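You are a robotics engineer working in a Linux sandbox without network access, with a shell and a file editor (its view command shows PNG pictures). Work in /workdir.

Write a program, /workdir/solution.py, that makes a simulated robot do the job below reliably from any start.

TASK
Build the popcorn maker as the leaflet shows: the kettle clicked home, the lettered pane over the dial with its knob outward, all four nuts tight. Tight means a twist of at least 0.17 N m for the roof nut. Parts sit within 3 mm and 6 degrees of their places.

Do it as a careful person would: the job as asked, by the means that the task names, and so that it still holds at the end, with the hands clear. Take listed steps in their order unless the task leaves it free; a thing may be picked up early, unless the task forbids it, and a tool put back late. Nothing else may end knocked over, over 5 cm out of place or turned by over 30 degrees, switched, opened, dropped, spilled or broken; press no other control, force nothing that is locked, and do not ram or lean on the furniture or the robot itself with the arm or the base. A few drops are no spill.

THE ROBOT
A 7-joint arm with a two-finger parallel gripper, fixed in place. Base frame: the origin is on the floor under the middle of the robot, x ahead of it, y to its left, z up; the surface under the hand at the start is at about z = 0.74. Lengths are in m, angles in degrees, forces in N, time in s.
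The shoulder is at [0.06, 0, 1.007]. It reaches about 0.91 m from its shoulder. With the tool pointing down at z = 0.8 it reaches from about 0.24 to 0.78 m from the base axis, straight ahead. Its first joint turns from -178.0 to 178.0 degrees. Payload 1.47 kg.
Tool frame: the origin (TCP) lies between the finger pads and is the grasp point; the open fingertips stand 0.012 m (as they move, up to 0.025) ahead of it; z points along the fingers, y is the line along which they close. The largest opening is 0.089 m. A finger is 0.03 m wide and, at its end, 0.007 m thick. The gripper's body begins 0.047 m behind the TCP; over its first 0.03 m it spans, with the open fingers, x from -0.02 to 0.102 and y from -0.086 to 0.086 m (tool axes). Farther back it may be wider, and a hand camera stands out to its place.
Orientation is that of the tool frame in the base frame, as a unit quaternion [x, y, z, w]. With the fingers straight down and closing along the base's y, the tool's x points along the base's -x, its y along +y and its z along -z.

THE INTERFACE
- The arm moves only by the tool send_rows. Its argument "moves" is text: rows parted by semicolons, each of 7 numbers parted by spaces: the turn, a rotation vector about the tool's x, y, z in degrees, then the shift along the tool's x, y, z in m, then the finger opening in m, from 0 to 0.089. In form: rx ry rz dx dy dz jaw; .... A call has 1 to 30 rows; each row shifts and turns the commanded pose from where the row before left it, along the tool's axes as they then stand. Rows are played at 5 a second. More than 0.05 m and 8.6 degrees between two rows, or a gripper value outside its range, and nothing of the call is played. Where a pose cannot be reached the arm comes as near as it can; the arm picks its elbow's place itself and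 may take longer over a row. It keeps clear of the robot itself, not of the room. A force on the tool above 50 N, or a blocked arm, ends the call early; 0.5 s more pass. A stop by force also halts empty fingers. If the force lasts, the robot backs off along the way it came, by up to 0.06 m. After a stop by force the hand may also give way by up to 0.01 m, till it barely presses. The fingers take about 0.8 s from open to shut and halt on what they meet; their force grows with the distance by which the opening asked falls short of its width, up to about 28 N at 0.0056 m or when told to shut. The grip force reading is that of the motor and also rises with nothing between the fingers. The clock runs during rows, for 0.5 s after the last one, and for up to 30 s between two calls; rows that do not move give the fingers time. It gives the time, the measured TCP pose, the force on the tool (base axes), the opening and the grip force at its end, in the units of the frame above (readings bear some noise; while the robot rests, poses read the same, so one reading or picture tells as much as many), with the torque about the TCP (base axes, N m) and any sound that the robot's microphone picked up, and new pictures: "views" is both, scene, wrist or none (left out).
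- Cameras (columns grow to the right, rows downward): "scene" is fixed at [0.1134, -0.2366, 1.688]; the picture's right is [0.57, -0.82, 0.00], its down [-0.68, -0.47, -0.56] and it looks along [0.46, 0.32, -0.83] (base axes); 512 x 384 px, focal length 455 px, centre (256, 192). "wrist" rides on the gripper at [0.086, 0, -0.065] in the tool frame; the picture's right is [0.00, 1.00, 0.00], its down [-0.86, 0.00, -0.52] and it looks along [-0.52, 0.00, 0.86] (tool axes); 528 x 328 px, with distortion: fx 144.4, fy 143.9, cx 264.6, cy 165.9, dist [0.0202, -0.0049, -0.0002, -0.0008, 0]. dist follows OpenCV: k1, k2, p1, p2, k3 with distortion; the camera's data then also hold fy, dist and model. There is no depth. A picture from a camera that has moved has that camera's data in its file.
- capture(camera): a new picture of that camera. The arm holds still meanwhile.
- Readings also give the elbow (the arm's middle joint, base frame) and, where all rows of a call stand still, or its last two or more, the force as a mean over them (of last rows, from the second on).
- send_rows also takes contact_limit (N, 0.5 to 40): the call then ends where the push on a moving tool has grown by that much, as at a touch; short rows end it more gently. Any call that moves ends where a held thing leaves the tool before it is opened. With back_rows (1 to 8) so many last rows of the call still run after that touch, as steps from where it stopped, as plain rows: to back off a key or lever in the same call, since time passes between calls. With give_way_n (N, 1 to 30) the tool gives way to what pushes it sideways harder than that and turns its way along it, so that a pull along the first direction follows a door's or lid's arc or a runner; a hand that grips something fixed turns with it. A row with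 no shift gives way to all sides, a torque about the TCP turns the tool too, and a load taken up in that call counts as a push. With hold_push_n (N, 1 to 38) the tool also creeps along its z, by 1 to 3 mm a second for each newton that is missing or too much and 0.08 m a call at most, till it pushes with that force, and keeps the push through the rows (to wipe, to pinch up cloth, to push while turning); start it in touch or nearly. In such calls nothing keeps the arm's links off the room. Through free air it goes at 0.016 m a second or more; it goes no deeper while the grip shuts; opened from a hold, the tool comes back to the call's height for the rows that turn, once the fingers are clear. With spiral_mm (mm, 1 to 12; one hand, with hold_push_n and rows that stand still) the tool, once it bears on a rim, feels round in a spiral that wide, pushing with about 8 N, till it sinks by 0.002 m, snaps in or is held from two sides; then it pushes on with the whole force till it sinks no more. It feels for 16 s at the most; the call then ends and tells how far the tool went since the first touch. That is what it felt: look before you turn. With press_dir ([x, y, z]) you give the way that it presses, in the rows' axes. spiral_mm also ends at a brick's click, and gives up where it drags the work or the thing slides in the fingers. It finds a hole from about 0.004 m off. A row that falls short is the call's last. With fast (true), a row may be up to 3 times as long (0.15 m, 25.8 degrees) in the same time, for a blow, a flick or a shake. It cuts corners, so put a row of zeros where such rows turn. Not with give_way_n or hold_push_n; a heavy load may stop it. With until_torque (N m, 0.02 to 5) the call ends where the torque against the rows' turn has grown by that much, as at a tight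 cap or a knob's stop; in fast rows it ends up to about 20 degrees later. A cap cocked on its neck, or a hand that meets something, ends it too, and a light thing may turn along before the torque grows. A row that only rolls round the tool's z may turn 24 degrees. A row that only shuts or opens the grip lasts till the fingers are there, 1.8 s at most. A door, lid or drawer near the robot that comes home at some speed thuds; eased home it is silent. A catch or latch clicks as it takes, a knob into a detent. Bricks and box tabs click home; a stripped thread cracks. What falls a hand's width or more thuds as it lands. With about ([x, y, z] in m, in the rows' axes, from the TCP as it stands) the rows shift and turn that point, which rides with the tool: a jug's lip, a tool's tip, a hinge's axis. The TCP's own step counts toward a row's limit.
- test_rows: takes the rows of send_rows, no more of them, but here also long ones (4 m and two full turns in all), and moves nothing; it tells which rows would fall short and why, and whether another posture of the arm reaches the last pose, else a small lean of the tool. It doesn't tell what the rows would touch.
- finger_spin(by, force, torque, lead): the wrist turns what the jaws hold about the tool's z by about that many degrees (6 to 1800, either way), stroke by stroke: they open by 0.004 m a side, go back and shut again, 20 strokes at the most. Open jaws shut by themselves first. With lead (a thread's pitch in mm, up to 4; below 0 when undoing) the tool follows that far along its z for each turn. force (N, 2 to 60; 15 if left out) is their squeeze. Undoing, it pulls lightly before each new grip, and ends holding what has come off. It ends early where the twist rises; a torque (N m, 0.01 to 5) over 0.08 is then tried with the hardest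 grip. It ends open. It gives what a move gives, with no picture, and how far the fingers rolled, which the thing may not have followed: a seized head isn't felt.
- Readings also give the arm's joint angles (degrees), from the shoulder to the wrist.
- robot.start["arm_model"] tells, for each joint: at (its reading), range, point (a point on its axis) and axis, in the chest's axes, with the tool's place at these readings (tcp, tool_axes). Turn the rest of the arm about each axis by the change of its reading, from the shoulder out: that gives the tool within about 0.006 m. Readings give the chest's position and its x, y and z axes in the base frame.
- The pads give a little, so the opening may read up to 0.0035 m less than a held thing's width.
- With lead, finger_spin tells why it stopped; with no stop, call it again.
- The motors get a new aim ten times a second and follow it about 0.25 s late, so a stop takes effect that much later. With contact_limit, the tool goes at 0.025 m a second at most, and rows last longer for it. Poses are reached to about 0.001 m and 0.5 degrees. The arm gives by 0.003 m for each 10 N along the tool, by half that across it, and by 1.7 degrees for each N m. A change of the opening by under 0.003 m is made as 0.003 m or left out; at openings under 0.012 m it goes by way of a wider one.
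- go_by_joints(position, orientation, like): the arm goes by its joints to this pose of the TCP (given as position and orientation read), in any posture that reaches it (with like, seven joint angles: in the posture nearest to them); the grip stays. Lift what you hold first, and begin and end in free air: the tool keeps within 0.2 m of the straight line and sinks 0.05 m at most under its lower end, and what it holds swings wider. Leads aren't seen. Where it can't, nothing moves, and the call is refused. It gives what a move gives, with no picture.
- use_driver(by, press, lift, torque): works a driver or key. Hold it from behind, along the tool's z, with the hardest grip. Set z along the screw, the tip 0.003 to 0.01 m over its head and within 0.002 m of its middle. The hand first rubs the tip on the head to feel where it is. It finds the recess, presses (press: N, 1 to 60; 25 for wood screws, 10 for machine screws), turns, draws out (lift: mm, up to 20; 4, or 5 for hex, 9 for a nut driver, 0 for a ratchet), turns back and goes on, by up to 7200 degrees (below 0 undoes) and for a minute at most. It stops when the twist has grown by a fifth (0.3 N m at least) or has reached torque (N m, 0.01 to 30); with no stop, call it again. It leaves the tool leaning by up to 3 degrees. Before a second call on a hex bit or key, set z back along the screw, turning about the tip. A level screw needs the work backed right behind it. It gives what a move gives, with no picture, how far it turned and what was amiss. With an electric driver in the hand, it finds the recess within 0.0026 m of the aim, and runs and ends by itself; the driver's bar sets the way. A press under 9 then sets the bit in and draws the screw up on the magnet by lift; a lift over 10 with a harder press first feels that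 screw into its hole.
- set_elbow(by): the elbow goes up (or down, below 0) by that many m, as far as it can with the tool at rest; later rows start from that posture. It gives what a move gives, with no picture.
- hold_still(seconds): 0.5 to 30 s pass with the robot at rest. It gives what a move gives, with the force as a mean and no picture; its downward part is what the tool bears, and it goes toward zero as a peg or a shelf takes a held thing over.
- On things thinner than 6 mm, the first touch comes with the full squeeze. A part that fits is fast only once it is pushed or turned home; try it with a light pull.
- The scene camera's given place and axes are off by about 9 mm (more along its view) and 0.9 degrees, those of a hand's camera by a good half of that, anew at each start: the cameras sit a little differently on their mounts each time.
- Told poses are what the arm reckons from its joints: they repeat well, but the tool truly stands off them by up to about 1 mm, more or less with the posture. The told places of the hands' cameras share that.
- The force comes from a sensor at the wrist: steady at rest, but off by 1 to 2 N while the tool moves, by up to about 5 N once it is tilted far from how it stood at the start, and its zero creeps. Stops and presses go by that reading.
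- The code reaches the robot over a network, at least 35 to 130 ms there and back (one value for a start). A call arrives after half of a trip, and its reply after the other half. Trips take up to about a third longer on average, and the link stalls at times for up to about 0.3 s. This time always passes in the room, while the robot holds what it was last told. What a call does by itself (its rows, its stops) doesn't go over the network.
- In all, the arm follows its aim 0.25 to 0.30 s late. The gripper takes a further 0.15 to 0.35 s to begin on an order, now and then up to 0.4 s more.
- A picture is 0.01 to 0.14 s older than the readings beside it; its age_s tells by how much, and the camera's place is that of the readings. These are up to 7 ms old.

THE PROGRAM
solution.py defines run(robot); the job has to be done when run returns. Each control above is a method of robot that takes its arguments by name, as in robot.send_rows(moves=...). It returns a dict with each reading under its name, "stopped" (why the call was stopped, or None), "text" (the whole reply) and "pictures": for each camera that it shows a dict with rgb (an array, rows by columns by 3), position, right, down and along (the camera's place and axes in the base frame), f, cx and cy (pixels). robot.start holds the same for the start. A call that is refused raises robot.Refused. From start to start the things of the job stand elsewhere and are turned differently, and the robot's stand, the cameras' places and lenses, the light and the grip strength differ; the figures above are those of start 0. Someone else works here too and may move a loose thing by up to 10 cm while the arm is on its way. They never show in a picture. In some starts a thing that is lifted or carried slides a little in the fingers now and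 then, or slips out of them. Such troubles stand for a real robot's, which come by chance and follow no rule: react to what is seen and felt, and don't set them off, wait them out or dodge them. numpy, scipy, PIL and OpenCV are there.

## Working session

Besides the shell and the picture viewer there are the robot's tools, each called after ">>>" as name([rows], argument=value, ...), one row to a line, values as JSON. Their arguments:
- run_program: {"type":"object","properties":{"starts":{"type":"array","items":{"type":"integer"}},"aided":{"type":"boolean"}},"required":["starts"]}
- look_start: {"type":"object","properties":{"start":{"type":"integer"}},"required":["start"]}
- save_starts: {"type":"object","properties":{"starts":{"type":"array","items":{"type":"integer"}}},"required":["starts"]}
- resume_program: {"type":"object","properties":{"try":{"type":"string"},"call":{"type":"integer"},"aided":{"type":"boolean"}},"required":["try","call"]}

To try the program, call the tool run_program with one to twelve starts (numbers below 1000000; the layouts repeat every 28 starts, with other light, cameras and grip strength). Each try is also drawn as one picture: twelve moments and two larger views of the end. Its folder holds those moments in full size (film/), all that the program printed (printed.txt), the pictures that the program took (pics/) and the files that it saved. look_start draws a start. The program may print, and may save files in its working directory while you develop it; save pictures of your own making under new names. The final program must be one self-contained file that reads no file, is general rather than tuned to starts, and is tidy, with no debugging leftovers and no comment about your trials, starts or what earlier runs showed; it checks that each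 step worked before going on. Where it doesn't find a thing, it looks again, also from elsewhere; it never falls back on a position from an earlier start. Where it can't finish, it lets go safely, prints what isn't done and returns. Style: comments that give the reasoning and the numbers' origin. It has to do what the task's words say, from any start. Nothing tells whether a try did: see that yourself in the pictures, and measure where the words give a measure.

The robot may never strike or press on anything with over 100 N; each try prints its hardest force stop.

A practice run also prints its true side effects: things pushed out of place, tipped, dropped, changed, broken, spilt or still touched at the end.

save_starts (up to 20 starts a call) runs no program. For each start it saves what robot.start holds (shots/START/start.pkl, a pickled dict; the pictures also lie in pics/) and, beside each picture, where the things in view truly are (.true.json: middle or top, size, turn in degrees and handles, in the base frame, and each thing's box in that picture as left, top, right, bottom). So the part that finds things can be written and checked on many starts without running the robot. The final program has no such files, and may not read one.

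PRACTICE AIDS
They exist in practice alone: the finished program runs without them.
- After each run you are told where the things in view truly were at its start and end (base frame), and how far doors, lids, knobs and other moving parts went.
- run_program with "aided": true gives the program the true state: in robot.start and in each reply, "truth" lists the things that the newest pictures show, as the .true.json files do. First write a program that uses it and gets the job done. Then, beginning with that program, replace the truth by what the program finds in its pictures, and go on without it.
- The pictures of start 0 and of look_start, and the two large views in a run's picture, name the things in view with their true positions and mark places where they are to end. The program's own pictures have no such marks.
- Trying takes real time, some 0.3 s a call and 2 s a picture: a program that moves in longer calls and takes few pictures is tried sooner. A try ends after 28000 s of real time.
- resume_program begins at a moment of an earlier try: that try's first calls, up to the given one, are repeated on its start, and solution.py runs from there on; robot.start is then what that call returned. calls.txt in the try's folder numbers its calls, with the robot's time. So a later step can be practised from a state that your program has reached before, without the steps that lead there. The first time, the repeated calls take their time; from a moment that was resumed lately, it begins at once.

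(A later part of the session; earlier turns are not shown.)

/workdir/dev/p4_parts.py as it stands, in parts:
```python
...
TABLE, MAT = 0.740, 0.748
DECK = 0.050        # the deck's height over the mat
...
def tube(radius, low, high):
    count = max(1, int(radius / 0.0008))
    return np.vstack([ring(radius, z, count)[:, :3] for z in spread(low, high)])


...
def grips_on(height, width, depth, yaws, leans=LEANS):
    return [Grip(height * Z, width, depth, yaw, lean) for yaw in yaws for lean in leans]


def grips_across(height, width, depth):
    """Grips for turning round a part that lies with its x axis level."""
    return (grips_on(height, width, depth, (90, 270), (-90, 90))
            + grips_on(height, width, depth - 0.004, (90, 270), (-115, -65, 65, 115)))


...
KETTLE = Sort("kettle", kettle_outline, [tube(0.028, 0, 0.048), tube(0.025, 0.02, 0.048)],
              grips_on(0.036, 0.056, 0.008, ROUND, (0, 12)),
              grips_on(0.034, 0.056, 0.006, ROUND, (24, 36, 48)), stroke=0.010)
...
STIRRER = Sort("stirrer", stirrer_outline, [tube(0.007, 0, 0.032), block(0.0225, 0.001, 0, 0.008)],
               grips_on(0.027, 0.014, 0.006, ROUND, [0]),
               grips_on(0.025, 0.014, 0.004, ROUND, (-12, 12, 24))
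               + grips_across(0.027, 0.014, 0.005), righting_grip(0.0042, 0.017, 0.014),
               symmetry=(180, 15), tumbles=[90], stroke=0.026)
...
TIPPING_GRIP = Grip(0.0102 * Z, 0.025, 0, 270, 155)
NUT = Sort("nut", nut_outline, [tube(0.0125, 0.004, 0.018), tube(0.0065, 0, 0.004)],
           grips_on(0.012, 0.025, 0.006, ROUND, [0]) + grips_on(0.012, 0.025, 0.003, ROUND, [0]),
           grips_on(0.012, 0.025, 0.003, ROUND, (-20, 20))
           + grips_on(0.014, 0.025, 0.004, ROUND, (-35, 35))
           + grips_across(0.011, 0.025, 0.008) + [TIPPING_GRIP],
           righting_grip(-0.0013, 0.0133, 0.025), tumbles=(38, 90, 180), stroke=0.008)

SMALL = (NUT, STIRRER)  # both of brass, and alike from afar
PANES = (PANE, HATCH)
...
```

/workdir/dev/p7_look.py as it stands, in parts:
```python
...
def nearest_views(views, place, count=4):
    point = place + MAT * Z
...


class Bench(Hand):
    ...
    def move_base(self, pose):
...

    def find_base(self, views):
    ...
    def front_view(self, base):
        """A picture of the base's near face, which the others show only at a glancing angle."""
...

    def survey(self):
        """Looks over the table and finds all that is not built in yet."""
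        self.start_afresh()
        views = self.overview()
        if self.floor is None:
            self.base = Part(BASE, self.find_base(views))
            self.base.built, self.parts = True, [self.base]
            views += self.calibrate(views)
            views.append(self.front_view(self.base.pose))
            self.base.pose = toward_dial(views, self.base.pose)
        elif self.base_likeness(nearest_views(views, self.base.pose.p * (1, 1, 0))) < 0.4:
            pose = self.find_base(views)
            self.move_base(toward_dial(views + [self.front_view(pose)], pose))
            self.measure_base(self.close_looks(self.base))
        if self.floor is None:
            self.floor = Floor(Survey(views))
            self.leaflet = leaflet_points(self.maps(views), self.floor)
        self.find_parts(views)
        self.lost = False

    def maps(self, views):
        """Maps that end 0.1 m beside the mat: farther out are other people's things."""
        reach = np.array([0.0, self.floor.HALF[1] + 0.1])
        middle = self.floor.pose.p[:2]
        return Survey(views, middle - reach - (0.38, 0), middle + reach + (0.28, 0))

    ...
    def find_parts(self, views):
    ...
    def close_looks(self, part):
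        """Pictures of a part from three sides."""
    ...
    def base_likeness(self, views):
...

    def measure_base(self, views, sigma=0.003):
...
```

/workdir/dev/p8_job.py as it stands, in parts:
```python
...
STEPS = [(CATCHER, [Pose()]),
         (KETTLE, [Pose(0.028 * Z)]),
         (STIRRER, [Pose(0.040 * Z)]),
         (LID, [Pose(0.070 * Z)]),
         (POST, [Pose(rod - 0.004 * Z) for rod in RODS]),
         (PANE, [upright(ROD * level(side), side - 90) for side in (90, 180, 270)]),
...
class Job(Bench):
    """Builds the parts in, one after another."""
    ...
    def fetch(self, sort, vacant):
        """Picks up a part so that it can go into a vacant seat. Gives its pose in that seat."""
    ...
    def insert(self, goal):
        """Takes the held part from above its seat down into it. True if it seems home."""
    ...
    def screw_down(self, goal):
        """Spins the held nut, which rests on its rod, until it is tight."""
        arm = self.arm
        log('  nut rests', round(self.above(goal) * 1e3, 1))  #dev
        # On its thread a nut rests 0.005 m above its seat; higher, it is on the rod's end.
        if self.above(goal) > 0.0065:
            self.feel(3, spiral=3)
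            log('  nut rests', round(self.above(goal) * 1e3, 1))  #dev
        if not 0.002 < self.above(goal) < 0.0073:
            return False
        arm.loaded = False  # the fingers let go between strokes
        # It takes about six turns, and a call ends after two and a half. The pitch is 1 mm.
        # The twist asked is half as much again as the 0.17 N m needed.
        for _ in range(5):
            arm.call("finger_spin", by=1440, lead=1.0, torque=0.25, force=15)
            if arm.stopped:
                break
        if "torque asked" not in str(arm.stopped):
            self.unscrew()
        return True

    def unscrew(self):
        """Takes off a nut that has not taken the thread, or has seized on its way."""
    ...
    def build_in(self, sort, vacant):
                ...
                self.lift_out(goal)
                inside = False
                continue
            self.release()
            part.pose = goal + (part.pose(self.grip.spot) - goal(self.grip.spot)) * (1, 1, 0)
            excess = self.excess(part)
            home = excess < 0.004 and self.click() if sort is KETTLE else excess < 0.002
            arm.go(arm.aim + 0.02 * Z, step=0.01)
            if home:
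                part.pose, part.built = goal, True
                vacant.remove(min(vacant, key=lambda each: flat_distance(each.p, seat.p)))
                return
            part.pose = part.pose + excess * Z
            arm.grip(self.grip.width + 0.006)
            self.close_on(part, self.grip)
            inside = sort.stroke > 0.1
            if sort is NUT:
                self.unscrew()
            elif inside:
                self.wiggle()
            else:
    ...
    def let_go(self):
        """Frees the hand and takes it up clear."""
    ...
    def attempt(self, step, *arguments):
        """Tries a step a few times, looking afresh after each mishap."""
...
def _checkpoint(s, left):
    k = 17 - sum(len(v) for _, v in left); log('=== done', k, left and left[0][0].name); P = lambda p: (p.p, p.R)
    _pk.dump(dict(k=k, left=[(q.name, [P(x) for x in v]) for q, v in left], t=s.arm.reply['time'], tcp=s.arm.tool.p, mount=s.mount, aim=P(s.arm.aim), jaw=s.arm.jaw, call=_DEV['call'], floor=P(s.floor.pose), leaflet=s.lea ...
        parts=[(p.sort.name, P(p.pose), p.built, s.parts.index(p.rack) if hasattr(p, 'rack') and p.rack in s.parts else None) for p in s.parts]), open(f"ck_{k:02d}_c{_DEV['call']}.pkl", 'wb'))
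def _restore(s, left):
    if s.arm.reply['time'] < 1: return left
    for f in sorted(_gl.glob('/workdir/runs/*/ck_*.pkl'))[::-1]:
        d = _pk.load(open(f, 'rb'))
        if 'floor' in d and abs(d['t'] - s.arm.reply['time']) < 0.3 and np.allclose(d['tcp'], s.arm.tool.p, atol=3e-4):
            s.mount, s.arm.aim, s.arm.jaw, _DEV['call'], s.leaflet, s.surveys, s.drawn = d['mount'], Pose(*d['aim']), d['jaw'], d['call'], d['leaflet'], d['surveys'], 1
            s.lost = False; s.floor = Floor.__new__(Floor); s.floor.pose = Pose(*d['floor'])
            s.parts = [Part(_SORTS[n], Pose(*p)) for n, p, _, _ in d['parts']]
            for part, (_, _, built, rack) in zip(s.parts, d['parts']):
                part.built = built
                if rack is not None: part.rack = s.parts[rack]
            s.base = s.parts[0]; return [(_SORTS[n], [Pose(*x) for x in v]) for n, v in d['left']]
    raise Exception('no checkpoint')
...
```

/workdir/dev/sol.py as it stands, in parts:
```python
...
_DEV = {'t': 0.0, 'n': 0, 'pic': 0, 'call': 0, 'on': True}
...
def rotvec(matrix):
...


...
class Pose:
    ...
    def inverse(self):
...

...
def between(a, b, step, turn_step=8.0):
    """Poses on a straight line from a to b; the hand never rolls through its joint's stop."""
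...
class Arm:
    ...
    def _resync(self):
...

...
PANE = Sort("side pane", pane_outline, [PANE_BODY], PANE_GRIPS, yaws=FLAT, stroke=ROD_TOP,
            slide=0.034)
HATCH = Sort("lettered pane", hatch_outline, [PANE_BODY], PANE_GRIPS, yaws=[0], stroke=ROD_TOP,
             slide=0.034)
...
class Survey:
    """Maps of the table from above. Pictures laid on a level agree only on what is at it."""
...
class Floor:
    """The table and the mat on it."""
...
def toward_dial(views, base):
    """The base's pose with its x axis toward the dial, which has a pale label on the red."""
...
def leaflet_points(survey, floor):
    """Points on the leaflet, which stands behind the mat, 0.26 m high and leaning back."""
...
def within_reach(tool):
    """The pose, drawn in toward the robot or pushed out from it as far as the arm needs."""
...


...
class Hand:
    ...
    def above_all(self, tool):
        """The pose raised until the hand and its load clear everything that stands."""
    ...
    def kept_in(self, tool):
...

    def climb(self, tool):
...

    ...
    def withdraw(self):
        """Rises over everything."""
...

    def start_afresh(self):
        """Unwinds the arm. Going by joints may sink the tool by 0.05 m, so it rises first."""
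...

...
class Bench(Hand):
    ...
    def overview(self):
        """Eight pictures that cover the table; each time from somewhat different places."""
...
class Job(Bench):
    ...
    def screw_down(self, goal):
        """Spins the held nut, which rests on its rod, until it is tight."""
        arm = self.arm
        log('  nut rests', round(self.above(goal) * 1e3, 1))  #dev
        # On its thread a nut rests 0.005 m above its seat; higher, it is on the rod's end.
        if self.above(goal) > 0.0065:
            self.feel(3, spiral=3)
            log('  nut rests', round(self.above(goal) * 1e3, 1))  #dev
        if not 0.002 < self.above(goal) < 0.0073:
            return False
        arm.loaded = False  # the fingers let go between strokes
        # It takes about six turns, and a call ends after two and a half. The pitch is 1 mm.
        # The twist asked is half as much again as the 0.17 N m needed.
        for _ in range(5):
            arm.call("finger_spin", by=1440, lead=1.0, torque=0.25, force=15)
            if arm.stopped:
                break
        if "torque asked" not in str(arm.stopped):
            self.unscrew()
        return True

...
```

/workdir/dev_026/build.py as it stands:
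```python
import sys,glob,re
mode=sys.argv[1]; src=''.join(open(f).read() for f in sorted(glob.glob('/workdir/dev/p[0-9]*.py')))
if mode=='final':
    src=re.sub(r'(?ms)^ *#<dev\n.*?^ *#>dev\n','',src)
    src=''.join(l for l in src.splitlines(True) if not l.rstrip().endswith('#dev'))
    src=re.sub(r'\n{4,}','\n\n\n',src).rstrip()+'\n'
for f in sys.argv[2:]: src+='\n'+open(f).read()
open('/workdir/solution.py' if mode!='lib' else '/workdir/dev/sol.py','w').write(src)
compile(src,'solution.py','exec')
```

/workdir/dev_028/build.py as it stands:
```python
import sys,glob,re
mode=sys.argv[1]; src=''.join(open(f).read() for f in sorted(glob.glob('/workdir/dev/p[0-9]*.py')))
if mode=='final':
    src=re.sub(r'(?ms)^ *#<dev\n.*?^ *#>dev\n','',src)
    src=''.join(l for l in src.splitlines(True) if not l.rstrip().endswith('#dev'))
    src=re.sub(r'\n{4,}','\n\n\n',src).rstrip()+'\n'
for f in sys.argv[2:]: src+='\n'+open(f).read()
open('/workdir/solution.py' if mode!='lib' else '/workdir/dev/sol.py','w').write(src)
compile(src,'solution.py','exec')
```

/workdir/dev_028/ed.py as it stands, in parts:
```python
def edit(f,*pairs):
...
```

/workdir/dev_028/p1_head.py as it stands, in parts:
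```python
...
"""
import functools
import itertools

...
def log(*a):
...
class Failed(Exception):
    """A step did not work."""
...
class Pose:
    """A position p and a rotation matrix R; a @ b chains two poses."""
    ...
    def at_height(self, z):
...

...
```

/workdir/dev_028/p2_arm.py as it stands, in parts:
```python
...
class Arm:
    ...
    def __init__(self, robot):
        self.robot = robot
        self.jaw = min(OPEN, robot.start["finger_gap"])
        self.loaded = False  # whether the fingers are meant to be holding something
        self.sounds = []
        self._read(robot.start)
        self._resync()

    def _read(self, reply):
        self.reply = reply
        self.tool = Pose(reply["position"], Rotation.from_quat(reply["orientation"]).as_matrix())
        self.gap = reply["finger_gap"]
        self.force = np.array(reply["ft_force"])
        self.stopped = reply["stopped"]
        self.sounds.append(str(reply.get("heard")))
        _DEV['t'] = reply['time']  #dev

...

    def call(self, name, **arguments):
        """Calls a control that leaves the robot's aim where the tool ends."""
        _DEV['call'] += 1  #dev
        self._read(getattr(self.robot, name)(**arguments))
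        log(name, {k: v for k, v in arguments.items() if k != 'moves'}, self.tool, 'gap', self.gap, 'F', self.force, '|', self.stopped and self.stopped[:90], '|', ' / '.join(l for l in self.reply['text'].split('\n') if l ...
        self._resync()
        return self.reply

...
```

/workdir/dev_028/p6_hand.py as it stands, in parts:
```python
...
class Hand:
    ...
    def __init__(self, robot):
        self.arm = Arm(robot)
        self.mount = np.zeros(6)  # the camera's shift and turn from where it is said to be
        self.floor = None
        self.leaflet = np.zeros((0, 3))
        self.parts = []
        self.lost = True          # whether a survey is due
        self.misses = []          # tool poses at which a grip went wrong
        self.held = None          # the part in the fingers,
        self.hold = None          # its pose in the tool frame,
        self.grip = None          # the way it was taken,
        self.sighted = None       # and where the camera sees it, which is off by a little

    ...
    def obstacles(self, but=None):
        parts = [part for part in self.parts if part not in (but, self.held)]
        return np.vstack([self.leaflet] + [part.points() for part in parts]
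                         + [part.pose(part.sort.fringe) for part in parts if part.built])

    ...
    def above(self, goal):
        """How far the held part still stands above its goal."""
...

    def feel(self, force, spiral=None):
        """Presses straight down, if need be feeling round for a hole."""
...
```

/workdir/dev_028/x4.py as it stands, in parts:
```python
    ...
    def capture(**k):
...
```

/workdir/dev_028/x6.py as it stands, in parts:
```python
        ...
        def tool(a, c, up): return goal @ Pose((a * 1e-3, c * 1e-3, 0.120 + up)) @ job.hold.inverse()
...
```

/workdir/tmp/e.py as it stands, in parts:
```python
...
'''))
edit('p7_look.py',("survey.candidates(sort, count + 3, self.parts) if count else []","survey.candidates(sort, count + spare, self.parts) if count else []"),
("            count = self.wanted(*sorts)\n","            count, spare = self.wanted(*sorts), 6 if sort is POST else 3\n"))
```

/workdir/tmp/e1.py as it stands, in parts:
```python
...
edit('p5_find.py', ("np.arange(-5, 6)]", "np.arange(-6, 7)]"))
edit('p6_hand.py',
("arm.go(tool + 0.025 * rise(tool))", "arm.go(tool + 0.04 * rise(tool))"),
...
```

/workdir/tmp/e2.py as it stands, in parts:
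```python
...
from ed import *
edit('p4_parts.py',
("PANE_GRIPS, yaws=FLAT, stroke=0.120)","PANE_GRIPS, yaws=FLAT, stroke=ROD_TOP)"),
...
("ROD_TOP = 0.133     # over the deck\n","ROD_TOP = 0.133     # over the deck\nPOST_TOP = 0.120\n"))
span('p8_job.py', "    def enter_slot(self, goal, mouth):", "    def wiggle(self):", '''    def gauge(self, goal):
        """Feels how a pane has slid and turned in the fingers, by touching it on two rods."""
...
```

```bash
cd /workdir && for d in runs/029_start*; do echo == $d; grep -h "nut rests\|spiral_mm\|finger_spin" $d/log.txt | awk '/nut rests/{f=1} f' | sed -E "s/^\[[^]]*\] +//; s/finger_spin \{'by': (-?)1440.*\| ([^|]*)\| ft_torque.*/spin\1 \2/; s/rows 3 \{'hold_push_n': 3.*spiral_mm.*F (\[[^]]*\]) \| ([^|]*)\|.*/feel \1 \2/" | cut -c1-70 | tr '\n' ';' | sed -E 's/spin None ;//g; s/nut rests/R/g; s/ +/ /g' | cut -c1-900; echo; done
```

```text
== runs/029_start199
R 7.9000;feel [0.3 0.6 0.1] stopped in row 3: it sank and bears again, or is he;R 6.0000;finger_spin {'by': 1440, 'lead': 1.0, 'torque': 0.25, 'force': 15} <0.;finger_spin {'by': 1440, 'lead': 1.0, 'torque': 0.25, 'force': 15} <0.;finger_spin {'by': 1440, 'lead': 1.0, 'torque': 0.25, 'force': 15} <0.;R 6.7000;feel [ 1.5 -0.1 -1.4] None ;R 7.3000;finger_spin {'by': 1440, 'lead': 1.0, 'torque': 0.25, 'force': 15} <0.;finger_spin {'by': 1440, 'lead': 1.0, 'torque': 0.25, 'force': 15} <0.;finger_spin {'by': 1440, 'lead': 1.0, 'torque': 0.25, 'force': 15} <0.;R 8.0000;feel [ 0.2 0.9 -0.2] stopped in row 3: it sank and bears again, or is;R 7.2000;finger_spin {'by': 1440, 'lead': 1.0, 'torque': 0.25, 'force': 15} <0.;finger_spin {'by': 1440, 'lead': 1.0, 'torque': 0.25, 'force': 15} <0.;finger_spin {'by': 1440, 'lead': 1.0, 'torque': 0.25, 'force': 15} <0.;R 6.9000;feel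 [ 0. -0.1 -0.8] stopped 

== runs/029_start202
R 6.8000;feel [ 0.1 -0.9 1.7] stopped in row 3: it sank and bears again, or is;R 6.1000;finger_spin {'by': 1440, 'lead': 1.0, 'torque': 0.25, 'force': 15} <0.;finger_spin {'by': 1440, 'lead': 1.0, 'torque': 0.25, 'force': 15} <0.;finger_spin {'by': 1440, 'lead': 1.0, 'torque': 0.25, 'force': 15} <0.;R 5.8000;finger_spin {'by': 1440, 'lead': 1.0, 'torque': 0.25, 'force': 15} <0.;finger_spin {'by': 1440, 'lead': 1.0, 'torque': 0.25, 'force': 15} <0.;finger_spin {'by': 1440, 'lead': 1.0, 'torque': 0.25, 'force': 15} <0.;R 5.9000;finger_spin {'by': 1440, 'lead': 1.0, 'torque': 0.25, 'force': 15} <0.;finger_spin {'by': 1440, 'lead': 1.0, 'torque': 0.25, 'force': 15} <0.;finger_spin {'by': 1440, 'lead': 1.0, 'torque': 0.25, 'force': 15} <0.;R 6.2000;finger_spin {'by': 1440, 'lead': 1.0, 'torque': 0.25, 'force': 15} <0.;finger_spin {'by': 1440, 'lead': 1.0, 'torque': 0.25, 'force': 15} <0.;fing

== runs/029_start203
R 6.1000;finger_spin {'by': 1440, 'lead': 1.0, 'torque': 0.25, 'force': 15} <0.;finger_spin {'by': -1440, 'lead': -1.0, 'torque': 0.5, 'force': 15} <0;finger_spin {'by': -1440, 'lead': -1.0, 'torque': 0.5, 'force': 15} <0;finger_spin {'by': -1440, 'lead': -1.0, 'torque': 0.5, 'force': 15} <0;finger_spin {'by': -1440, 'lead': -1.0, 'torque': 0.5, 'force': 15} <0;R 11.3000;feel [-1.3 -0.3 -1.7] stopped in row 3: it sank and bears again, or is;R 4.2000;finger_spin {'by': 1440, 'lead': 1.0, 'torque': 0.25, 'force': 15} <0.;finger_spin {'by': 1440, 'lead': 1.0, 'torque': 0.25, 'force': 15} <0.;finger_spin {'by': 1440, 'lead': 1.0, 'torque': 0.25, 'force': 15} <0.;R 4.3000;finger_spin {'by': 1440, 'lead': 1.0, 'torque': 0.25, 'force': 15} <0.;finger_spin {'by': -1440, 'lead': -1.0, 'torque': 0.5, 'force': 15} <0;R 25.2000;feel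 [-1. 0.1 1. ] stopped in row 3: it sank and bears again, or is;R 16

== runs/029_start204
R 5.9000;finger_spin {'by': 1440, 'lead': 1.0, 'torque': 0.25, 'force': 15} <0.;finger_spin {'by': 1440, 'lead': 1.0, 'torque': 0.25, 'force': 15} <0.;finger_spin {'by': 1440, 'lead': 1.0, 'torque': 0.25, 'force': 15} <0.;R 5.8000;finger_spin {'by': 1440, 'lead': 1.0, 'torque': 0.25, 'force': 15} <0.;finger_spin {'by': 1440, 'lead': 1.0, 'torque': 0.25, 'force': 15} <0.;finger_spin {'by': 1440, 'lead': 1.0, 'torque': 0.25, 'force': 15} <0.;R 5.9000;finger_spin {'by': 1440, 'lead': 1.0, 'torque': 0.25, 'force': 15} <0.;finger_spin {'by': 1440, 'lead': 1.0, 'torque': 0.25, 'force': 15} <0.;finger_spin {'by': 1440, 'lead': 1.0, 'torque': 0.25, 'force': 15} <0.;R 6.1000;finger_spin {'by': 1440, 'lead': 1.0, 'torque': 0.25, 'force': 15} <0.;finger_spin {'by': 1440, 'lead': 1.0, 'torque': 0.25, 'force': 15} <0.;finger_spin {'by': 1440, 'lead': 1.0, 'torque': 0.25, 'force': 15} <0.;

== runs/029_start206
R 6.5000;feel [-3.1 -4.1 3.2] None ;R 6.2000;finger_spin {'by': 1440, 'lead': 1.0, 'torque': 0.25, 'force': 15} <0.;finger_spin {'by': 1440, 'lead': 1.0, 'torque': 0.25, 'force': 15} <0.;finger_spin {'by': 1440, 'lead': 1.0, 'torque': 0.25, 'force': 15} <0.;R 8.4000;feel [0.8 0.4 1.3] stopped in row 3: it sank and bears again, or is he;R 6.7000;finger_spin {'by': 1440, 'lead': 1.0, 'torque': 0.25, 'force': 15} <0.;finger_spin {'by': 1440, 'lead': 1.0, 'torque': 0.25, 'force': 15} <0.;finger_spin {'by': 1440, 'lead': 1.0, 'torque': 0.25, 'force': 15} <0.;R 6.4000;finger_spin {'by': 1440, 'lead': 1.0, 'torque': 0.25, 'force': 15} <0.;finger_spin {'by': 1440, 'lead': 1.0, 'torque': 0.25, 'force': 15} <0.;finger_spin {'by': 1440, 'lead': 1.0, 'torque': 0.25, 'force': 15} <0.;R 8.6000;feel [ 0.2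 -0.5 0.7] stopped in row 3: it sank and bears again, or is;R 6.7000;finger_spin {'by': 1440, 'lead

== runs/029_start209
R 6.7000;feel [ 0.7 -0.3 -0.4] stopped in row 3: it sank and bears again, or is;R 6.6000;finger_spin {'by': 1440, 'lead': 1.0, 'torque': 0.25, 'force': 15} <0.;finger_spin {'by': 1440, 'lead': 1.0, 'torque': 0.25, 'force': 15} <0.;finger_spin {'by': 1440, 'lead': 1.0, 'torque': 0.25, 'force': 15} <0.;R 6.5000;feel [ 0.5 0.3 -0.2] stopped in row 3: it sank and bears again, or is;R 6.5000;finger_spin {'by': 1440, 'lead': 1.0, 'torque': 0.25, 'force': 15} <0.;finger_spin {'by': 1440, 'lead': 1.0, 'torque': 0.25, 'force': 15} <0.;finger_spin {'by': 1440, 'lead': 1.0, 'torque': 0.25, 'force': 15} <0.;R 6.5000;feel [-1. -0.1 2.5] None ;R 8.4000;R 6.7000;feel [3.6 0.1 0.6] None ;R 6.3000;finger_spin {'by': 1440, 'lead': 1.0, 'torque': 0.25, 'force': 15} <0.;finger_spin {'by': 1440, 'lead': 1.0, 'torque': 0.25, 'force': 15} <0.;finger_spin {'by': 1440, 'lead': 1.0, 'torque': 0.25, 'force': 15} <

== runs/029_start210
R 6.0000;finger_spin {'by': 1440, 'lead': 1.0, 'torque': 0.25, 'force': 15} <0.;finger_spin {'by': 1440, 'lead': 1.0, 'torque': 0.25, 'force': 15} <0.;finger_spin {'by': 1440, 'lead': 1.0, 'torque': 0.25, 'force': 15} <0.;R 6.0000;finger_spin {'by': 1440, 'lead': 1.0, 'torque': 0.25, 'force': 15} <0.;finger_spin {'by': 1440, 'lead': 1.0, 'torque': 0.25, 'force': 15} <0.;finger_spin {'by': 1440, 'lead': 1.0, 'torque': 0.25, 'force': 15} <0.;R 6.2000;finger_spin {'by': 1440, 'lead': 1.0, 'torque': 0.25, 'force': 15} <0.;finger_spin {'by': 1440, 'lead': 1.0, 'torque': 0.25, 'force': 15} <0.;finger_spin {'by': 1440, 'lead': 1.0, 'torque': 0.25, 'force': 15} <0.;R 6.5000;finger_spin {'by': 1440, 'lead': 1.0, 'torque': 0.25, 'force': 15} <0.;finger_spin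 {'by': 1440, 'lead': 1.0, 'torque': 0.25, 'force': 15} <0.;finger_spin {'by': 1440, 'lead': 1.0, 'torque': 0.25, 'force': 15} <0.;

== runs/029_start211

== runs/029_start214
R 6.0000;finger_spin {'by': 1440, 'lead': 1.0, 'torque': 0.25, 'force': 15} <0.;finger_spin {'by': 1440, 'lead': 1.0, 'torque': 0.25, 'force': 15} <0.;finger_spin {'by': 1440, 'lead': 1.0, 'torque': 0.25, 'force': 15} <0.;R 5.8000;finger_spin {'by': 1440, 'lead': 1.0, 'torque': 0.25, 'force': 15} <0.;finger_spin {'by': 1440, 'lead': 1.0, 'torque': 0.25, 'force': 15} <0.;finger_spin {'by': 1440, 'lead': 1.0, 'torque': 0.25, 'force': 15} <0.;R 5.9000;finger_spin {'by': 1440, 'lead': 1.0, 'torque': 0.25, 'force': 15} <0.;finger_spin {'by': 1440, 'lead': 1.0, 'torque': 0.25, 'force': 15} <0.;finger_spin {'by': 1440, 'lead': 1.0, 'torque': 0.25, 'force': 15} <0.;R 6.0000;finger_spin {'by': 1440, 'lead': 1.0, 'torque': 0.25, 'force': 15} <0.;finger_spin {'by': -1440, 'lead': -1.0, 'torque': 0.5, 'force': 15} <0;finger_spin {'by': -1440, 'lead': -1.0, 'torque': 0.5, 'force': 15} <0;finger_spin 

== runs/029_start215
R 5.7000;finger_spin {'by': 1440, 'lead': 1.0, 'torque': 0.25, 'force': 15} <0.;finger_spin {'by': 1440, 'lead': 1.0, 'torque': 0.25, 'force': 15} <0.;finger_spin {'by': 1440, 'lead': 1.0, 'torque': 0.25, 'force': 15} <0.;R 5.7000;finger_spin {'by': 1440, 'lead': 1.0, 'torque': 0.25, 'force': 15} <0.;finger_spin {'by': 1440, 'lead': 1.0, 'torque': 0.25, 'force': 15} <0.;finger_spin {'by': 1440, 'lead': 1.0, 'torque': 0.25, 'force': 15} <0.;R 6.1000;finger_spin {'by': 1440, 'lead': 1.0, 'torque': 0.25, 'force': 15} <0.;finger_spin {'by': 1440, 'lead': 1.0, 'torque': 0.25, 'force': 15} <0.;finger_spin {'by': 1440, 'lead': 1.0, 'torque': 0.25, 'force': 15} <0.;R 5.5000;finger_spin {'by': 1440, 'lead':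 1.0, 'torque': 0.25, 'force': 15} <0.;finger_spin {'by': 1440, 'lead': 1.0, 'torque': 0.25, 'force': 15} <0.;finger_spin {'by': 1440, 'lead': 1.0, 'torque': 0.25, 'force': 15} <0.;

== runs/029_start218
R 7.6000;feel [0.8 0.4 0.9] stopped in row 3: it sank and bears again, or is he;R 5.8000;finger_spin {'by': 1440, 'lead': 1.0, 'torque': 0.25, 'force': 15} <0.;finger_spin {'by': 1440, 'lead': 1.0, 'torque': 0.25, 'force': 15} <0.;finger_spin {'by': 1440, 'lead': 1.0, 'torque': 0.25, 'force': 15} <0.;R 6.1000;finger_spin {'by': 1440, 'lead': 1.0, 'torque': 0.25, 'force': 15} <0.;finger_spin {'by': 1440, 'lead': 1.0, 'torque': 0.25, 'force': 15} <0.;finger_spin {'by': 1440, 'lead': 1.0, 'torque': 0.25, 'force': 15} <0.;R 6.1000;finger_spin {'by': 1440, 'lead': 1.0, 'torque': 0.25, 'force': 15} <0.;finger_spin {'by': 1440, 'lead': 1.0, 'torque': 0.25, 'force': 15} <0.;finger_spin {'by': 1440, 'lead': 1.0, 'torque': 0.25, 'force': 15} <0.;R 7.1000;feel [ 0.7 -0.7 0.6] stopped in row 3: it sank and bears again, or is;R 5.8000;finger_spin {'by': 1440, 'lead': 1.0, 'torque': 0.25, 'force': 15}

== runs/029_start223
R 7.8000;feel [4. 0. 1.] None ;R 7.6000;R 9.5000;feel [0.2 0.8 1.7] stopped in row 3: it sank and bears again, or is he;R 7.9000;R 9.9000;feel [0.7 0.6 1.1] stopped in row 3: it sank and bears again, or is he;R 8.2000;R 7.7000;feel [-0.2 1. 1.5] stopped in row 3: it sank and bears again, or is;R 7.7000;R 8.1000;feel [0.2 0.6 1.4] stopped in row 3: it sank and bears again, or is he;R 8.1000;R 8.1000;feel [0.1 0.8 1.2] stopped in row 3: it sank and bears again, or is he;R 8.1000;R 9.0000;feel [0. 0.3 1.5] stopped in row 3: it sank and bears again, or is he;R 6.8000;finger_spin {'by': 1440, 'lead': 1.0, 'torque': 0.25, 'force': 15} <0.;finger_spin {'by': 1440, 'lead':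 1.0, 'torque': 0.25, 'force': 15} <0.;finger_spin {'by': 1440, 'lead': 1.0, 'torque': 0.25, 'force': 15} <0.;R 7.3000;feel [-0.2 0.3 0.7] stopped in row 3: it sank and bears again, or is;R 7.2000;finger_spin {'by': 1440, 'lead
```

```bash
cd /workdir && grep -h -B2 "spiral_mm" runs/029_start{199,206,209,223}/log.txt | grep -B2 "| None |" | cut -c1-420 | tail -24; grep -h "spiral_mm" runs/029_start199/log.txt | tail -2 | cut -c1-700
```

```text
--
[1731s c767 p169]   rows 7 {'contact_limit': 2} off [0.5 0.2 3.5] <0.5616 0.1010 0.9630 yaw 15.5 tilt 179.7> gap 0.0244 F [-0.1  0.7 -0.7] | stopped in row 6: the force on the tool changed by as much as was asked; the commanded pos | ft_torque: [0.03, -0.08, 0.0]
[1731s c767 p169]   nut rests 6.5000
[1749s c768 p169]   rows 3 {'hold_push_n': 3, 'press_dir': [0.0036928515231762936, 0.0025212159018545245, 0.9999900031090334], 'spiral_mm': 3} off [-0.2  3.3  1.9] <0.5614 0.1043 0.9649 yaw 15.3 tilt 179.2> gap 0.0244 F [-1.  -0.1  2.5] | None | mean force: [0.04, -0.1, 1.89] / ft_torque: [0.01, -0.03, 0.0] / the tool went since the first touch: [-0.0001, 0.0032, 0.002]
--
[1760s c778 p170]   rows 7 {'contact_limit': 2} off [0.5 0.2 3.7] <0.5598 0.1017 0.9632 yaw 15.7 tilt 179.7> gap 0.0244 F [-0.1 -0.1 -0.4] | stopped in row 6: the force on the tool changed by as much as was asked; the commanded pos | ft_torque: [0.02, -0.07, 0.0]
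[1760s c778 p170]   nut rests 6.7000
[1777s c779 p170]   rows 3 {'hold_push_n': 3, 'press_dir': [0.0036868477451778743, 0.0025278386979132855, 0.9999900085426963], 'spiral_mm': 3} off [-0.8 -0.1 -0.4] <0.5590 0.1016 0.9628 yaw 16.3 tilt 179.7> gap 0.0241 F [3.6 0.1 0.6] | None | mean force: [0.24, -0.16, 1.9] / ft_torque: [-0.03, -0.05, -0.02] / the tool went since the first touch: [-0.0009, 0.0, -0.0001]
--
[509s c277 p64]   rows 30 {'contact_limit': 5} off [ -0.1   0.  117.2] <0.5610 -0.0272 1.0451 yaw -1.5 tilt 179.8> gap 0.0200 F [ 1.2 -0.2  0.8] | stopped in row 3: the force on the tool changed by as much as was asked; the commanded pos | ft_torque: [0.14, -0.04, 0.02]
[509s c278 p65]   held post like 0.6900 0.7100  d [-0.3  0.1 -0.4] 0.6000 
[521s c279 p65]   rows 3 {'hold_push_n': 3, 'press_dir': [5.199100555603879e-05, 0.003999308119695292, 0.9999920013837604], 'spiral_mm': 3} off [  0.4   1.6 -47.6] <0.5614 -0.0256 0.9975 yaw -1.2 tilt 178.5> gap 0.0200 F [ 2.3 -0.2  0.8] | None | mean force: [1.36, -0.13, 1.36] / ft_torque: [0.12, -0.03, 0.02] / the tool went since the first touch: [0.0006, 0.0019, -0.0475]
--
[581s c314 p71]   rows 30 {'contact_limit': 5} off [ -0.2  -0.1 117.6] <0.6868 -0.0253 1.0451 yaw -1.0 tilt 167.9> gap 0.0200 F [-0.2 -0.5  1.1] | stopped in row 3: the force on the tool changed by as much as was asked; the commanded pos | ft_torque: [0.08, 0.01, 0.03]
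[581s c315 p72]   held post like 0.7900 0.8200  d [-0.1  0.1 -0.2] -0.0000 
[590s c316 p72]   rows 3 {'hold_push_n': 3, 'press_dir': [-0.20904998568863678, -0.014025135957950616, 0.9778043766750801], 'spiral_mm': 3} off [ -0.2  -1.6 -54.5] <0.6866 -0.0269 0.9906 yaw -1.2 tilt 167.9> gap 0.0200 F [-0.1 -1.1 -0.2] | None | mean force: [0.04, -0.86, 0.78] / ft_torque: [0.09, 0.03, 0.03] / the tool went since the first touch: [-0.0003, -0.0014, -0.0545]
--
[644s c351 p78]   rows 30 {'contact_limit': 5} off [  0.   -0.1 116.8] <0.6888 0.1033 1.0444 yaw -0.8 tilt 167.8> gap 0.0200 F [-0.3 -0.6  0.8] | stopped in row 3: the force on the tool changed by as much as was asked; the commanded pos | ft_torque: [0.07, -0.15, 0.04]
[644s c352 p79]   held post like 0.7500 0.7800  d [-0.3  0.2 -0.3] -0.1000 
[654s c353 p79]   rows 3 {'hold_push_n': 3, 'press_dir': [-0.21087118153226037, 0.001485008320649721, 0.977512731144447], 'spiral_mm': 3} off [  0.4  -0.3 -63.3] <0.6892 0.1030 0.9811 yaw -0.9 tilt 168.6> gap 0.0200 F [ 1.3 -1.8  0.3] | None | mean force: [0.25, -0.66, 0.42] / ft_torque: [0.0, -0.06, 0.03] / the tool went since the first touch: [0.0003, -0.0004, -0.0634]
--
[1086s c598 p107]   rows 7 {'contact_limit': 2} off [1.3 0.8 4.8] <0.6921 -0.0278 0.9640 yaw -1.7 tilt 179.8> gap 0.0241 F [ 2.2  1.2 -0.2] | stopped in row 5: the force on the tool changed by as much as was asked; the commanded pos | ft_torque: [-0.04, -0.11, 0.02]
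[1086s c598 p107]   nut rests 7.8000
[1103s c599 p107]   rows 3 {'hold_push_n': 3, 'press_dir': [-0.0039990842097159755, 5.9986263145739626e-05, 0.9999920018315807], 'spiral_mm': 3} off [-0.2 -0.9 -0.2] <0.6919 -0.0287 0.9638 yaw -1.1 tilt 179.4> gap 0.0241 F [4. 0. 1.] | None | mean force: [0.37, 0.81, 2.24] / ft_torque: [-0.05, -0.07, 0.02] / the tool went since the first touch: [0.0002, -0.0009, -0.0002]
[1635s c719 p132]   rows 3 {'hold_push_n': 3, 'press_dir': [0.0037132647735748326, 0.0024915066816770283, 0.9999900019796084], 'spiral_mm': 3} off [ 1.   1.8 -0.8] <0.5610 0.1010 0.9632 yaw 15.1 tilt 179.5> gap 0.0240 F [ 0.2  0.9 -0.2] | stopped in row 3: it sank and bears again, or is held from two sides; the commanded pose i | mean force: [0.11, 0.53, 1.8] / ft_torque: [-0.08, 0.0, -0.03] / the tool went since the first touch: [0.0009, 0.0017, -0.001]
[1857s c753 p138]   rows 3 {'hold_push_n': 3, 'press_dir': [0.006204310215510775, -0.001228061403070154, 0.99997999899995], 'spiral_mm': 3} off [-0.3  0.1  0. ] <0.6910 0.0984 0.9639 yaw 15.5 tilt 179.7> gap 0.0240 F [ 0.  -0.1 -0.8] | stopped in row 3: it sank and bears again, or is held from two sides; the commanded pose i | mean force: [-0.26, -0.52, 1.22] / ft_torque: [-0.05, -0.12, -0.04] / the tool went since the first touch: [-0.0003, 0.0, -0.0001]
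```

```bash
cd /workdir && cp -r dev dev_029 && grep -h "grip shut on nothing\|shut on" runs/029_start*/log.txt | head -3 | cut -c1-400; python3 - <<'E'
import sys; sys.path.insert(0,'dev')
from ed import *
edit('p2_arm.py',
("""        self.sounds = []
        self._read(robot.start)""","""        self.sounds = []
        self.sag = 0.0       # what the heights that the robot tells are found to lack
        self._read(robot.start)"""),
("""        self.tool = Pose(reply["position"], Rotation.from_quat(reply["orientation"]).as_matrix())
""","""        self.tool = Pose(reply["position"] + self.sag * Z,
                         Rotation.from_quat(reply["orientation"]).as_matrix())
"""),
("""    def call(self, name, **arguments):""","""    def correct_heights(self, by):
        \"\"\"Adds to all heights of the tool: the robot's stand leaves them off by up to 2 mm.\"\"\"
        self.sag += by
        self.tool, self.aim = self.tool + by * Z, self.aim + by * Z
        log('  sag', round(self.sag * 1e3, 2))  #dev

    def call(self, name, **arguments):"""))
edit('p7_look.py',
("""        elif self.base_likeness(nearest_views(views, self.base.pose.p * (1, 1, 0))) < 0.4:
            pose = self.find_base(views)
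            self.move_base(toward_dial(views + [self.front_view(pose)], pose))
            self.measure_base(self.close_looks(self.base))
        if self.floor is None:
            self.floor = Floor(Survey(views))
            self.leaflet = leaflet_points(self.maps(views), self.floor)
        self.find_parts(views)
        self.lost = False
""","""            self.floor = Floor(Survey(views))
            self.fixtures = np.vstack([self.floor.pose(PEGS),
                                       leaflet_points(self.maps(views), self.floor)])
        elif self.base_likeness(nearest_views(views, self.base.pose.p * (1, 1, 0))) < 0.4:
            self.regain_base(views)
        self.find_parts(views)
        self.arm.correct_heights(MAT + DECK - self.base.pose.p[2])
        self.move_base(self.base.pose.at_height(MAT + DECK))
        self.lost = False
"""),
("""    def survey(self):
""","""    def regain_base(self, views):
        \"\"\"Looks closely for the base where it stood, and failing that all over the table.\"\"\"
        stood = self.base.pose
        with contextlib.suppress(Failed):
            return self.measure_base(self.close_looks(self.base))
        try:
            pose = self.find_base(views)
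            self.move_base(toward_dial(views + [self.front_view(pose)], pose))
            self.measure_base(self.close_looks(self.base))
        except Failed:
            self.move_base(stood)
            raise

    def survey(self):
"""))
edit('p1_head.py',("import functools\n","import contextlib\nimport functools\n"))
edit('p6_hand.py',
("        self.leaflet = np.zeros((0, 3))\n","        self.fixtures = np.zeros((0, 3))  # points on the mat's pegs and on the leaflet\n"),
("np.vstack([self.leaflet] +","np.vstack([self.fixtures] +"))
edit('p8_job.py',("leaflet=s.leaflet","leaflet=s.fixtures, sag=s.arm.sag"),("s.leaflet, s.surveys","s.fixtures, s.surveys"),
("np.allclose(d['tcp'], s.arm.tool.p, atol=3e-4):\n","np.allclose(d['tcp'], s.arm.tool.p + d.get('sag', 0) * Z, atol=3e-4):\n            s.arm.correct_heights(d.get('sag', 0))\n"),
("""        log('  nut rests', round(self.above(goal) * 1e3, 1))  #dev
        # On its thread a nut rests 0.005 m above its seat; higher, it is on the rod's end.
        if self.above(goal) > 0.0065:
            self.feel(3, spiral=3)
            log('  nut rests', round(self.above(goal) * 1e3, 1))  #dev
        if not 0.002 < self.above(goal) < 0.0073:
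            return False
""","""        log('  nut rests', round(self.above(goal) * 1e3, 1))  #dev
        self.feel(3, spiral=3)  # else it may fall off the rod when the fingers first open
        log('  nut rests', round(self.above(goal) * 1e3, 1))  #dev
        # On its thread a nut rests 0.006 m above its seat, and on the rod's end 0.008 m.
        if not 0.002 < self.above(goal) < (0.0085 if "two sides" in str(arm.stopped) else 0.0072):
            return False
"""),
("""        if "torque asked" not in str(arm.stopped):
            self.unscrew()
""","""        if "on nothing" in str(arm.stopped):
            self.lost = True
            raise Failed("a nut fell off its rod")
        if "torque asked" not in str(arm.stopped):
            self.unscrew()
"""),
("""            if home:
                part.pose, part.built = goal, True
""","""            if home:
                if sort is not KETTLE:  # which was felt before its click
                    arm.correct_heights(-np.clip(excess, -0.002, 0.002) / 2)
                part.pose, part.built = goal, True
"""))
edit('p4_parts.py',
("""           + grips_across(0.011, 0.025, 0.008) + [TIPPING_GRIP],""",
"""           + grips_across(0.011, 0.025, 0.008) + grips_on(0.011, 0.025, 0.003, (90, 270), (-90, 90))
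           + [TIPPING_GRIP],"""),
("""SMALL = (NUT, STIRRER)""","""# The pegs that hold the posts and the stirrer ready, from the middle of the mat.
PEGS = np.vstack([tube(0.0025, 0, 0.020) + (-0.0995, 0.175 + 0.070 * k, 0) for k in range(4)]
                 + [tube(0.0025, 0, 0.009) + (-0.095, -0.165, 0)])

SMALL = (NUT, STIRRER)"""))
E
grep -n "on nothing" -r runs/029*/log.txt | head -2 | cut -c1-400; grep -h "  touch" runs/029_start{202,223,199}/log.txt | awk '{print $NF}' | tr '\n' ' '
```

```text
[1184s c650 p120] finger_spin {'by': 1440, 'lead': 1.0, 'torque': 0.25, 'force': 15} <0.5260 0.0505 0.9649 yaw 39.2 tilt 179.5> gap 0.0000 F [-1.   1.  -0.3] | the grip shut on nothing | mean force: [-0.95, 0.98, -0.32] / ft_torque: [-0.16, -0.17, 0.03] / fingers rolled: 150.0 / strokes: 2
[1546s c743 p143] finger_spin {'by': 1440, 'lead': 1.0, 'torque': 0.25, 'force': 15} <0.5406 0.1807 0.9752 yaw 44.2 tilt 179.6> gap 0.0000 F [-0.7  0.2 -0.2] | the grip shut on nothing | mean force: [-0.72, 0.13, 1.15] / ft_torque: [-0.05, -0.14, 0.01] / fingers rolled: 160.0 / strokes: 2
[1708s c688 p135] finger_spin {'by': 1440, 'lead': 1.0, 'torque': 0.25, 'force': 15} <0.6887 0.1041 0.9636 yaw 24.1 tilt 179.8> gap 0.0000 F [-0.7  0.8 -0.7] | the grip shut on nothing | mean force: [-0.65, 0.85, -0.68] / ft_torque: [-0.12, -0.1, -0.01] / heard: thud / fingers rolled: 160.0 / strokes: 2
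runs/029_start203/log.txt:435:[1184s c650 p120] finger_spin {'by': 1440, 'lead': 1.0, 'torque': 0.25, 'force': 15} <0.5260 0.0505 0.9649 yaw 39.2 tilt 179.5> gap 0.0000 F [-1.   1.  -0.3] | the grip shut on nothing | mean force: [-0.95, 0.98, -0.32] / ft_torque: [-0.16, -0.17, 0.03] / fingers rolled: 150.0 / strokes: 2
runs/029_start203/log.txt:512:[1546s c743 p143] finger_spin {'by': 1440, 'lead': 1.0, 'torque': 0.25, 'force': 15} <0.5406 0.1807 0.9752 yaw 44.2 tilt 179.6> gap 0.0000 F [-0.7  0.2 -0.2] | the grip shut on nothing | mean force: [-0.72, 0.13, 1.15] / ft_torque: [-0.05, -0.14, 0.01] / fingers rolled: 160.0 / strokes: 2
0.1000 1.6000 0.8000 0.1000 0.2000 0.1000 0.1000 -0.1000 -0.1000 -0.2000 0.0000 -0.2000 0.2000 0.1000 -0.1000 0.2000 0.0000 -0.2000 1.2000 0.5000 -0.1000 -0.1000 -0.1000 -0.4000 -0.4000 -0.4000 -0.4000 -0.5000 0.0000 -0.1000 -0.3000 -0.1000 0.2000 1.9000 1.3000 0.5000 0.3000 0.2000 0.2000 0.2000 0.3000 0.3000 0.4000 0.1000 0.2000 0.2000 0.2000 0.2000 0.3000 
```

```bash
cd /workdir && sed -i 's/(0.0085 if "two sides"/(0.009 if "two sides"/' dev/p8_job.py && cat > dev/stage2.py <<'E'


def run(robot):
    try:
        job = Job(robot); job.attempt(job.survey); arm = job.arm
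        rng = np.random.default_rng(int(abs(robot.start['position'][0]) * 1e5))
        seats = {PANE: list(STEPS[5][1]), HATCH: list(STEPS[6][1])}
        for k in range(3):
            sort = HATCH if k == 2 and rng.random() < 0.5 else PANE
            try:
                seat = job.fetch(sort, seats[sort][k % len(seats[sort]):])
                part = job.held
                target = within_reach(job.base.pose @ seat @ job.hold.inverse() + (sort.stroke + sort.slide) * Z)
                up, down = [arm.aim] + job.climb(arm.aim), job.climb(target)[::-1] + [target]
                across = [within_reach(job.kept_in(job.above_all(t))) for t in between(up[-1], down[0], 0.045)]
                poses = []
                for t in up[1:] + across[:-1] + down: poses += between(poses[-1] if poses else arm.aim, t, 0.045)
                n = int(rng.uniform(0, min(len(poses) - 2, 15)))
                rows = []
                for i, pose in enumerate(poses[:30]):
                    m = arm.aim.inverse() @ pose; arm.aim = pose
                    rows.append(" ".join(f"{v:.5f}" for v in (*rotvec(m.R), *m.p, 0 if i < n else 0.012)))
                arm._read(robot.send_rows(moves="; ".join(rows))); arm._resync(); arm.jaw = 0.012
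                log('DROP', sort.name, n, len(poses), poses[n], arm.stopped, arm.reply.get('heard'))
                job.held = None; arm.loaded = False; job.parts.remove(part); job.withdraw()
                r = robot.capture(camera="scene"); _DEV['pic'] += 1
                log('TRUTH', [t for t in r.get('truth', []) if 'pane' in t['name']])
            except Failed as e:
                log('STAGE', e); job.let_go()
        job.start_afresh(); job.overview()
    except Exception: log(_tb.format_exc()); print(_tb.format_exc()[-200:])
E
python3 dev/build.py dev dev/stage1.py
```

```text
(no output)
```

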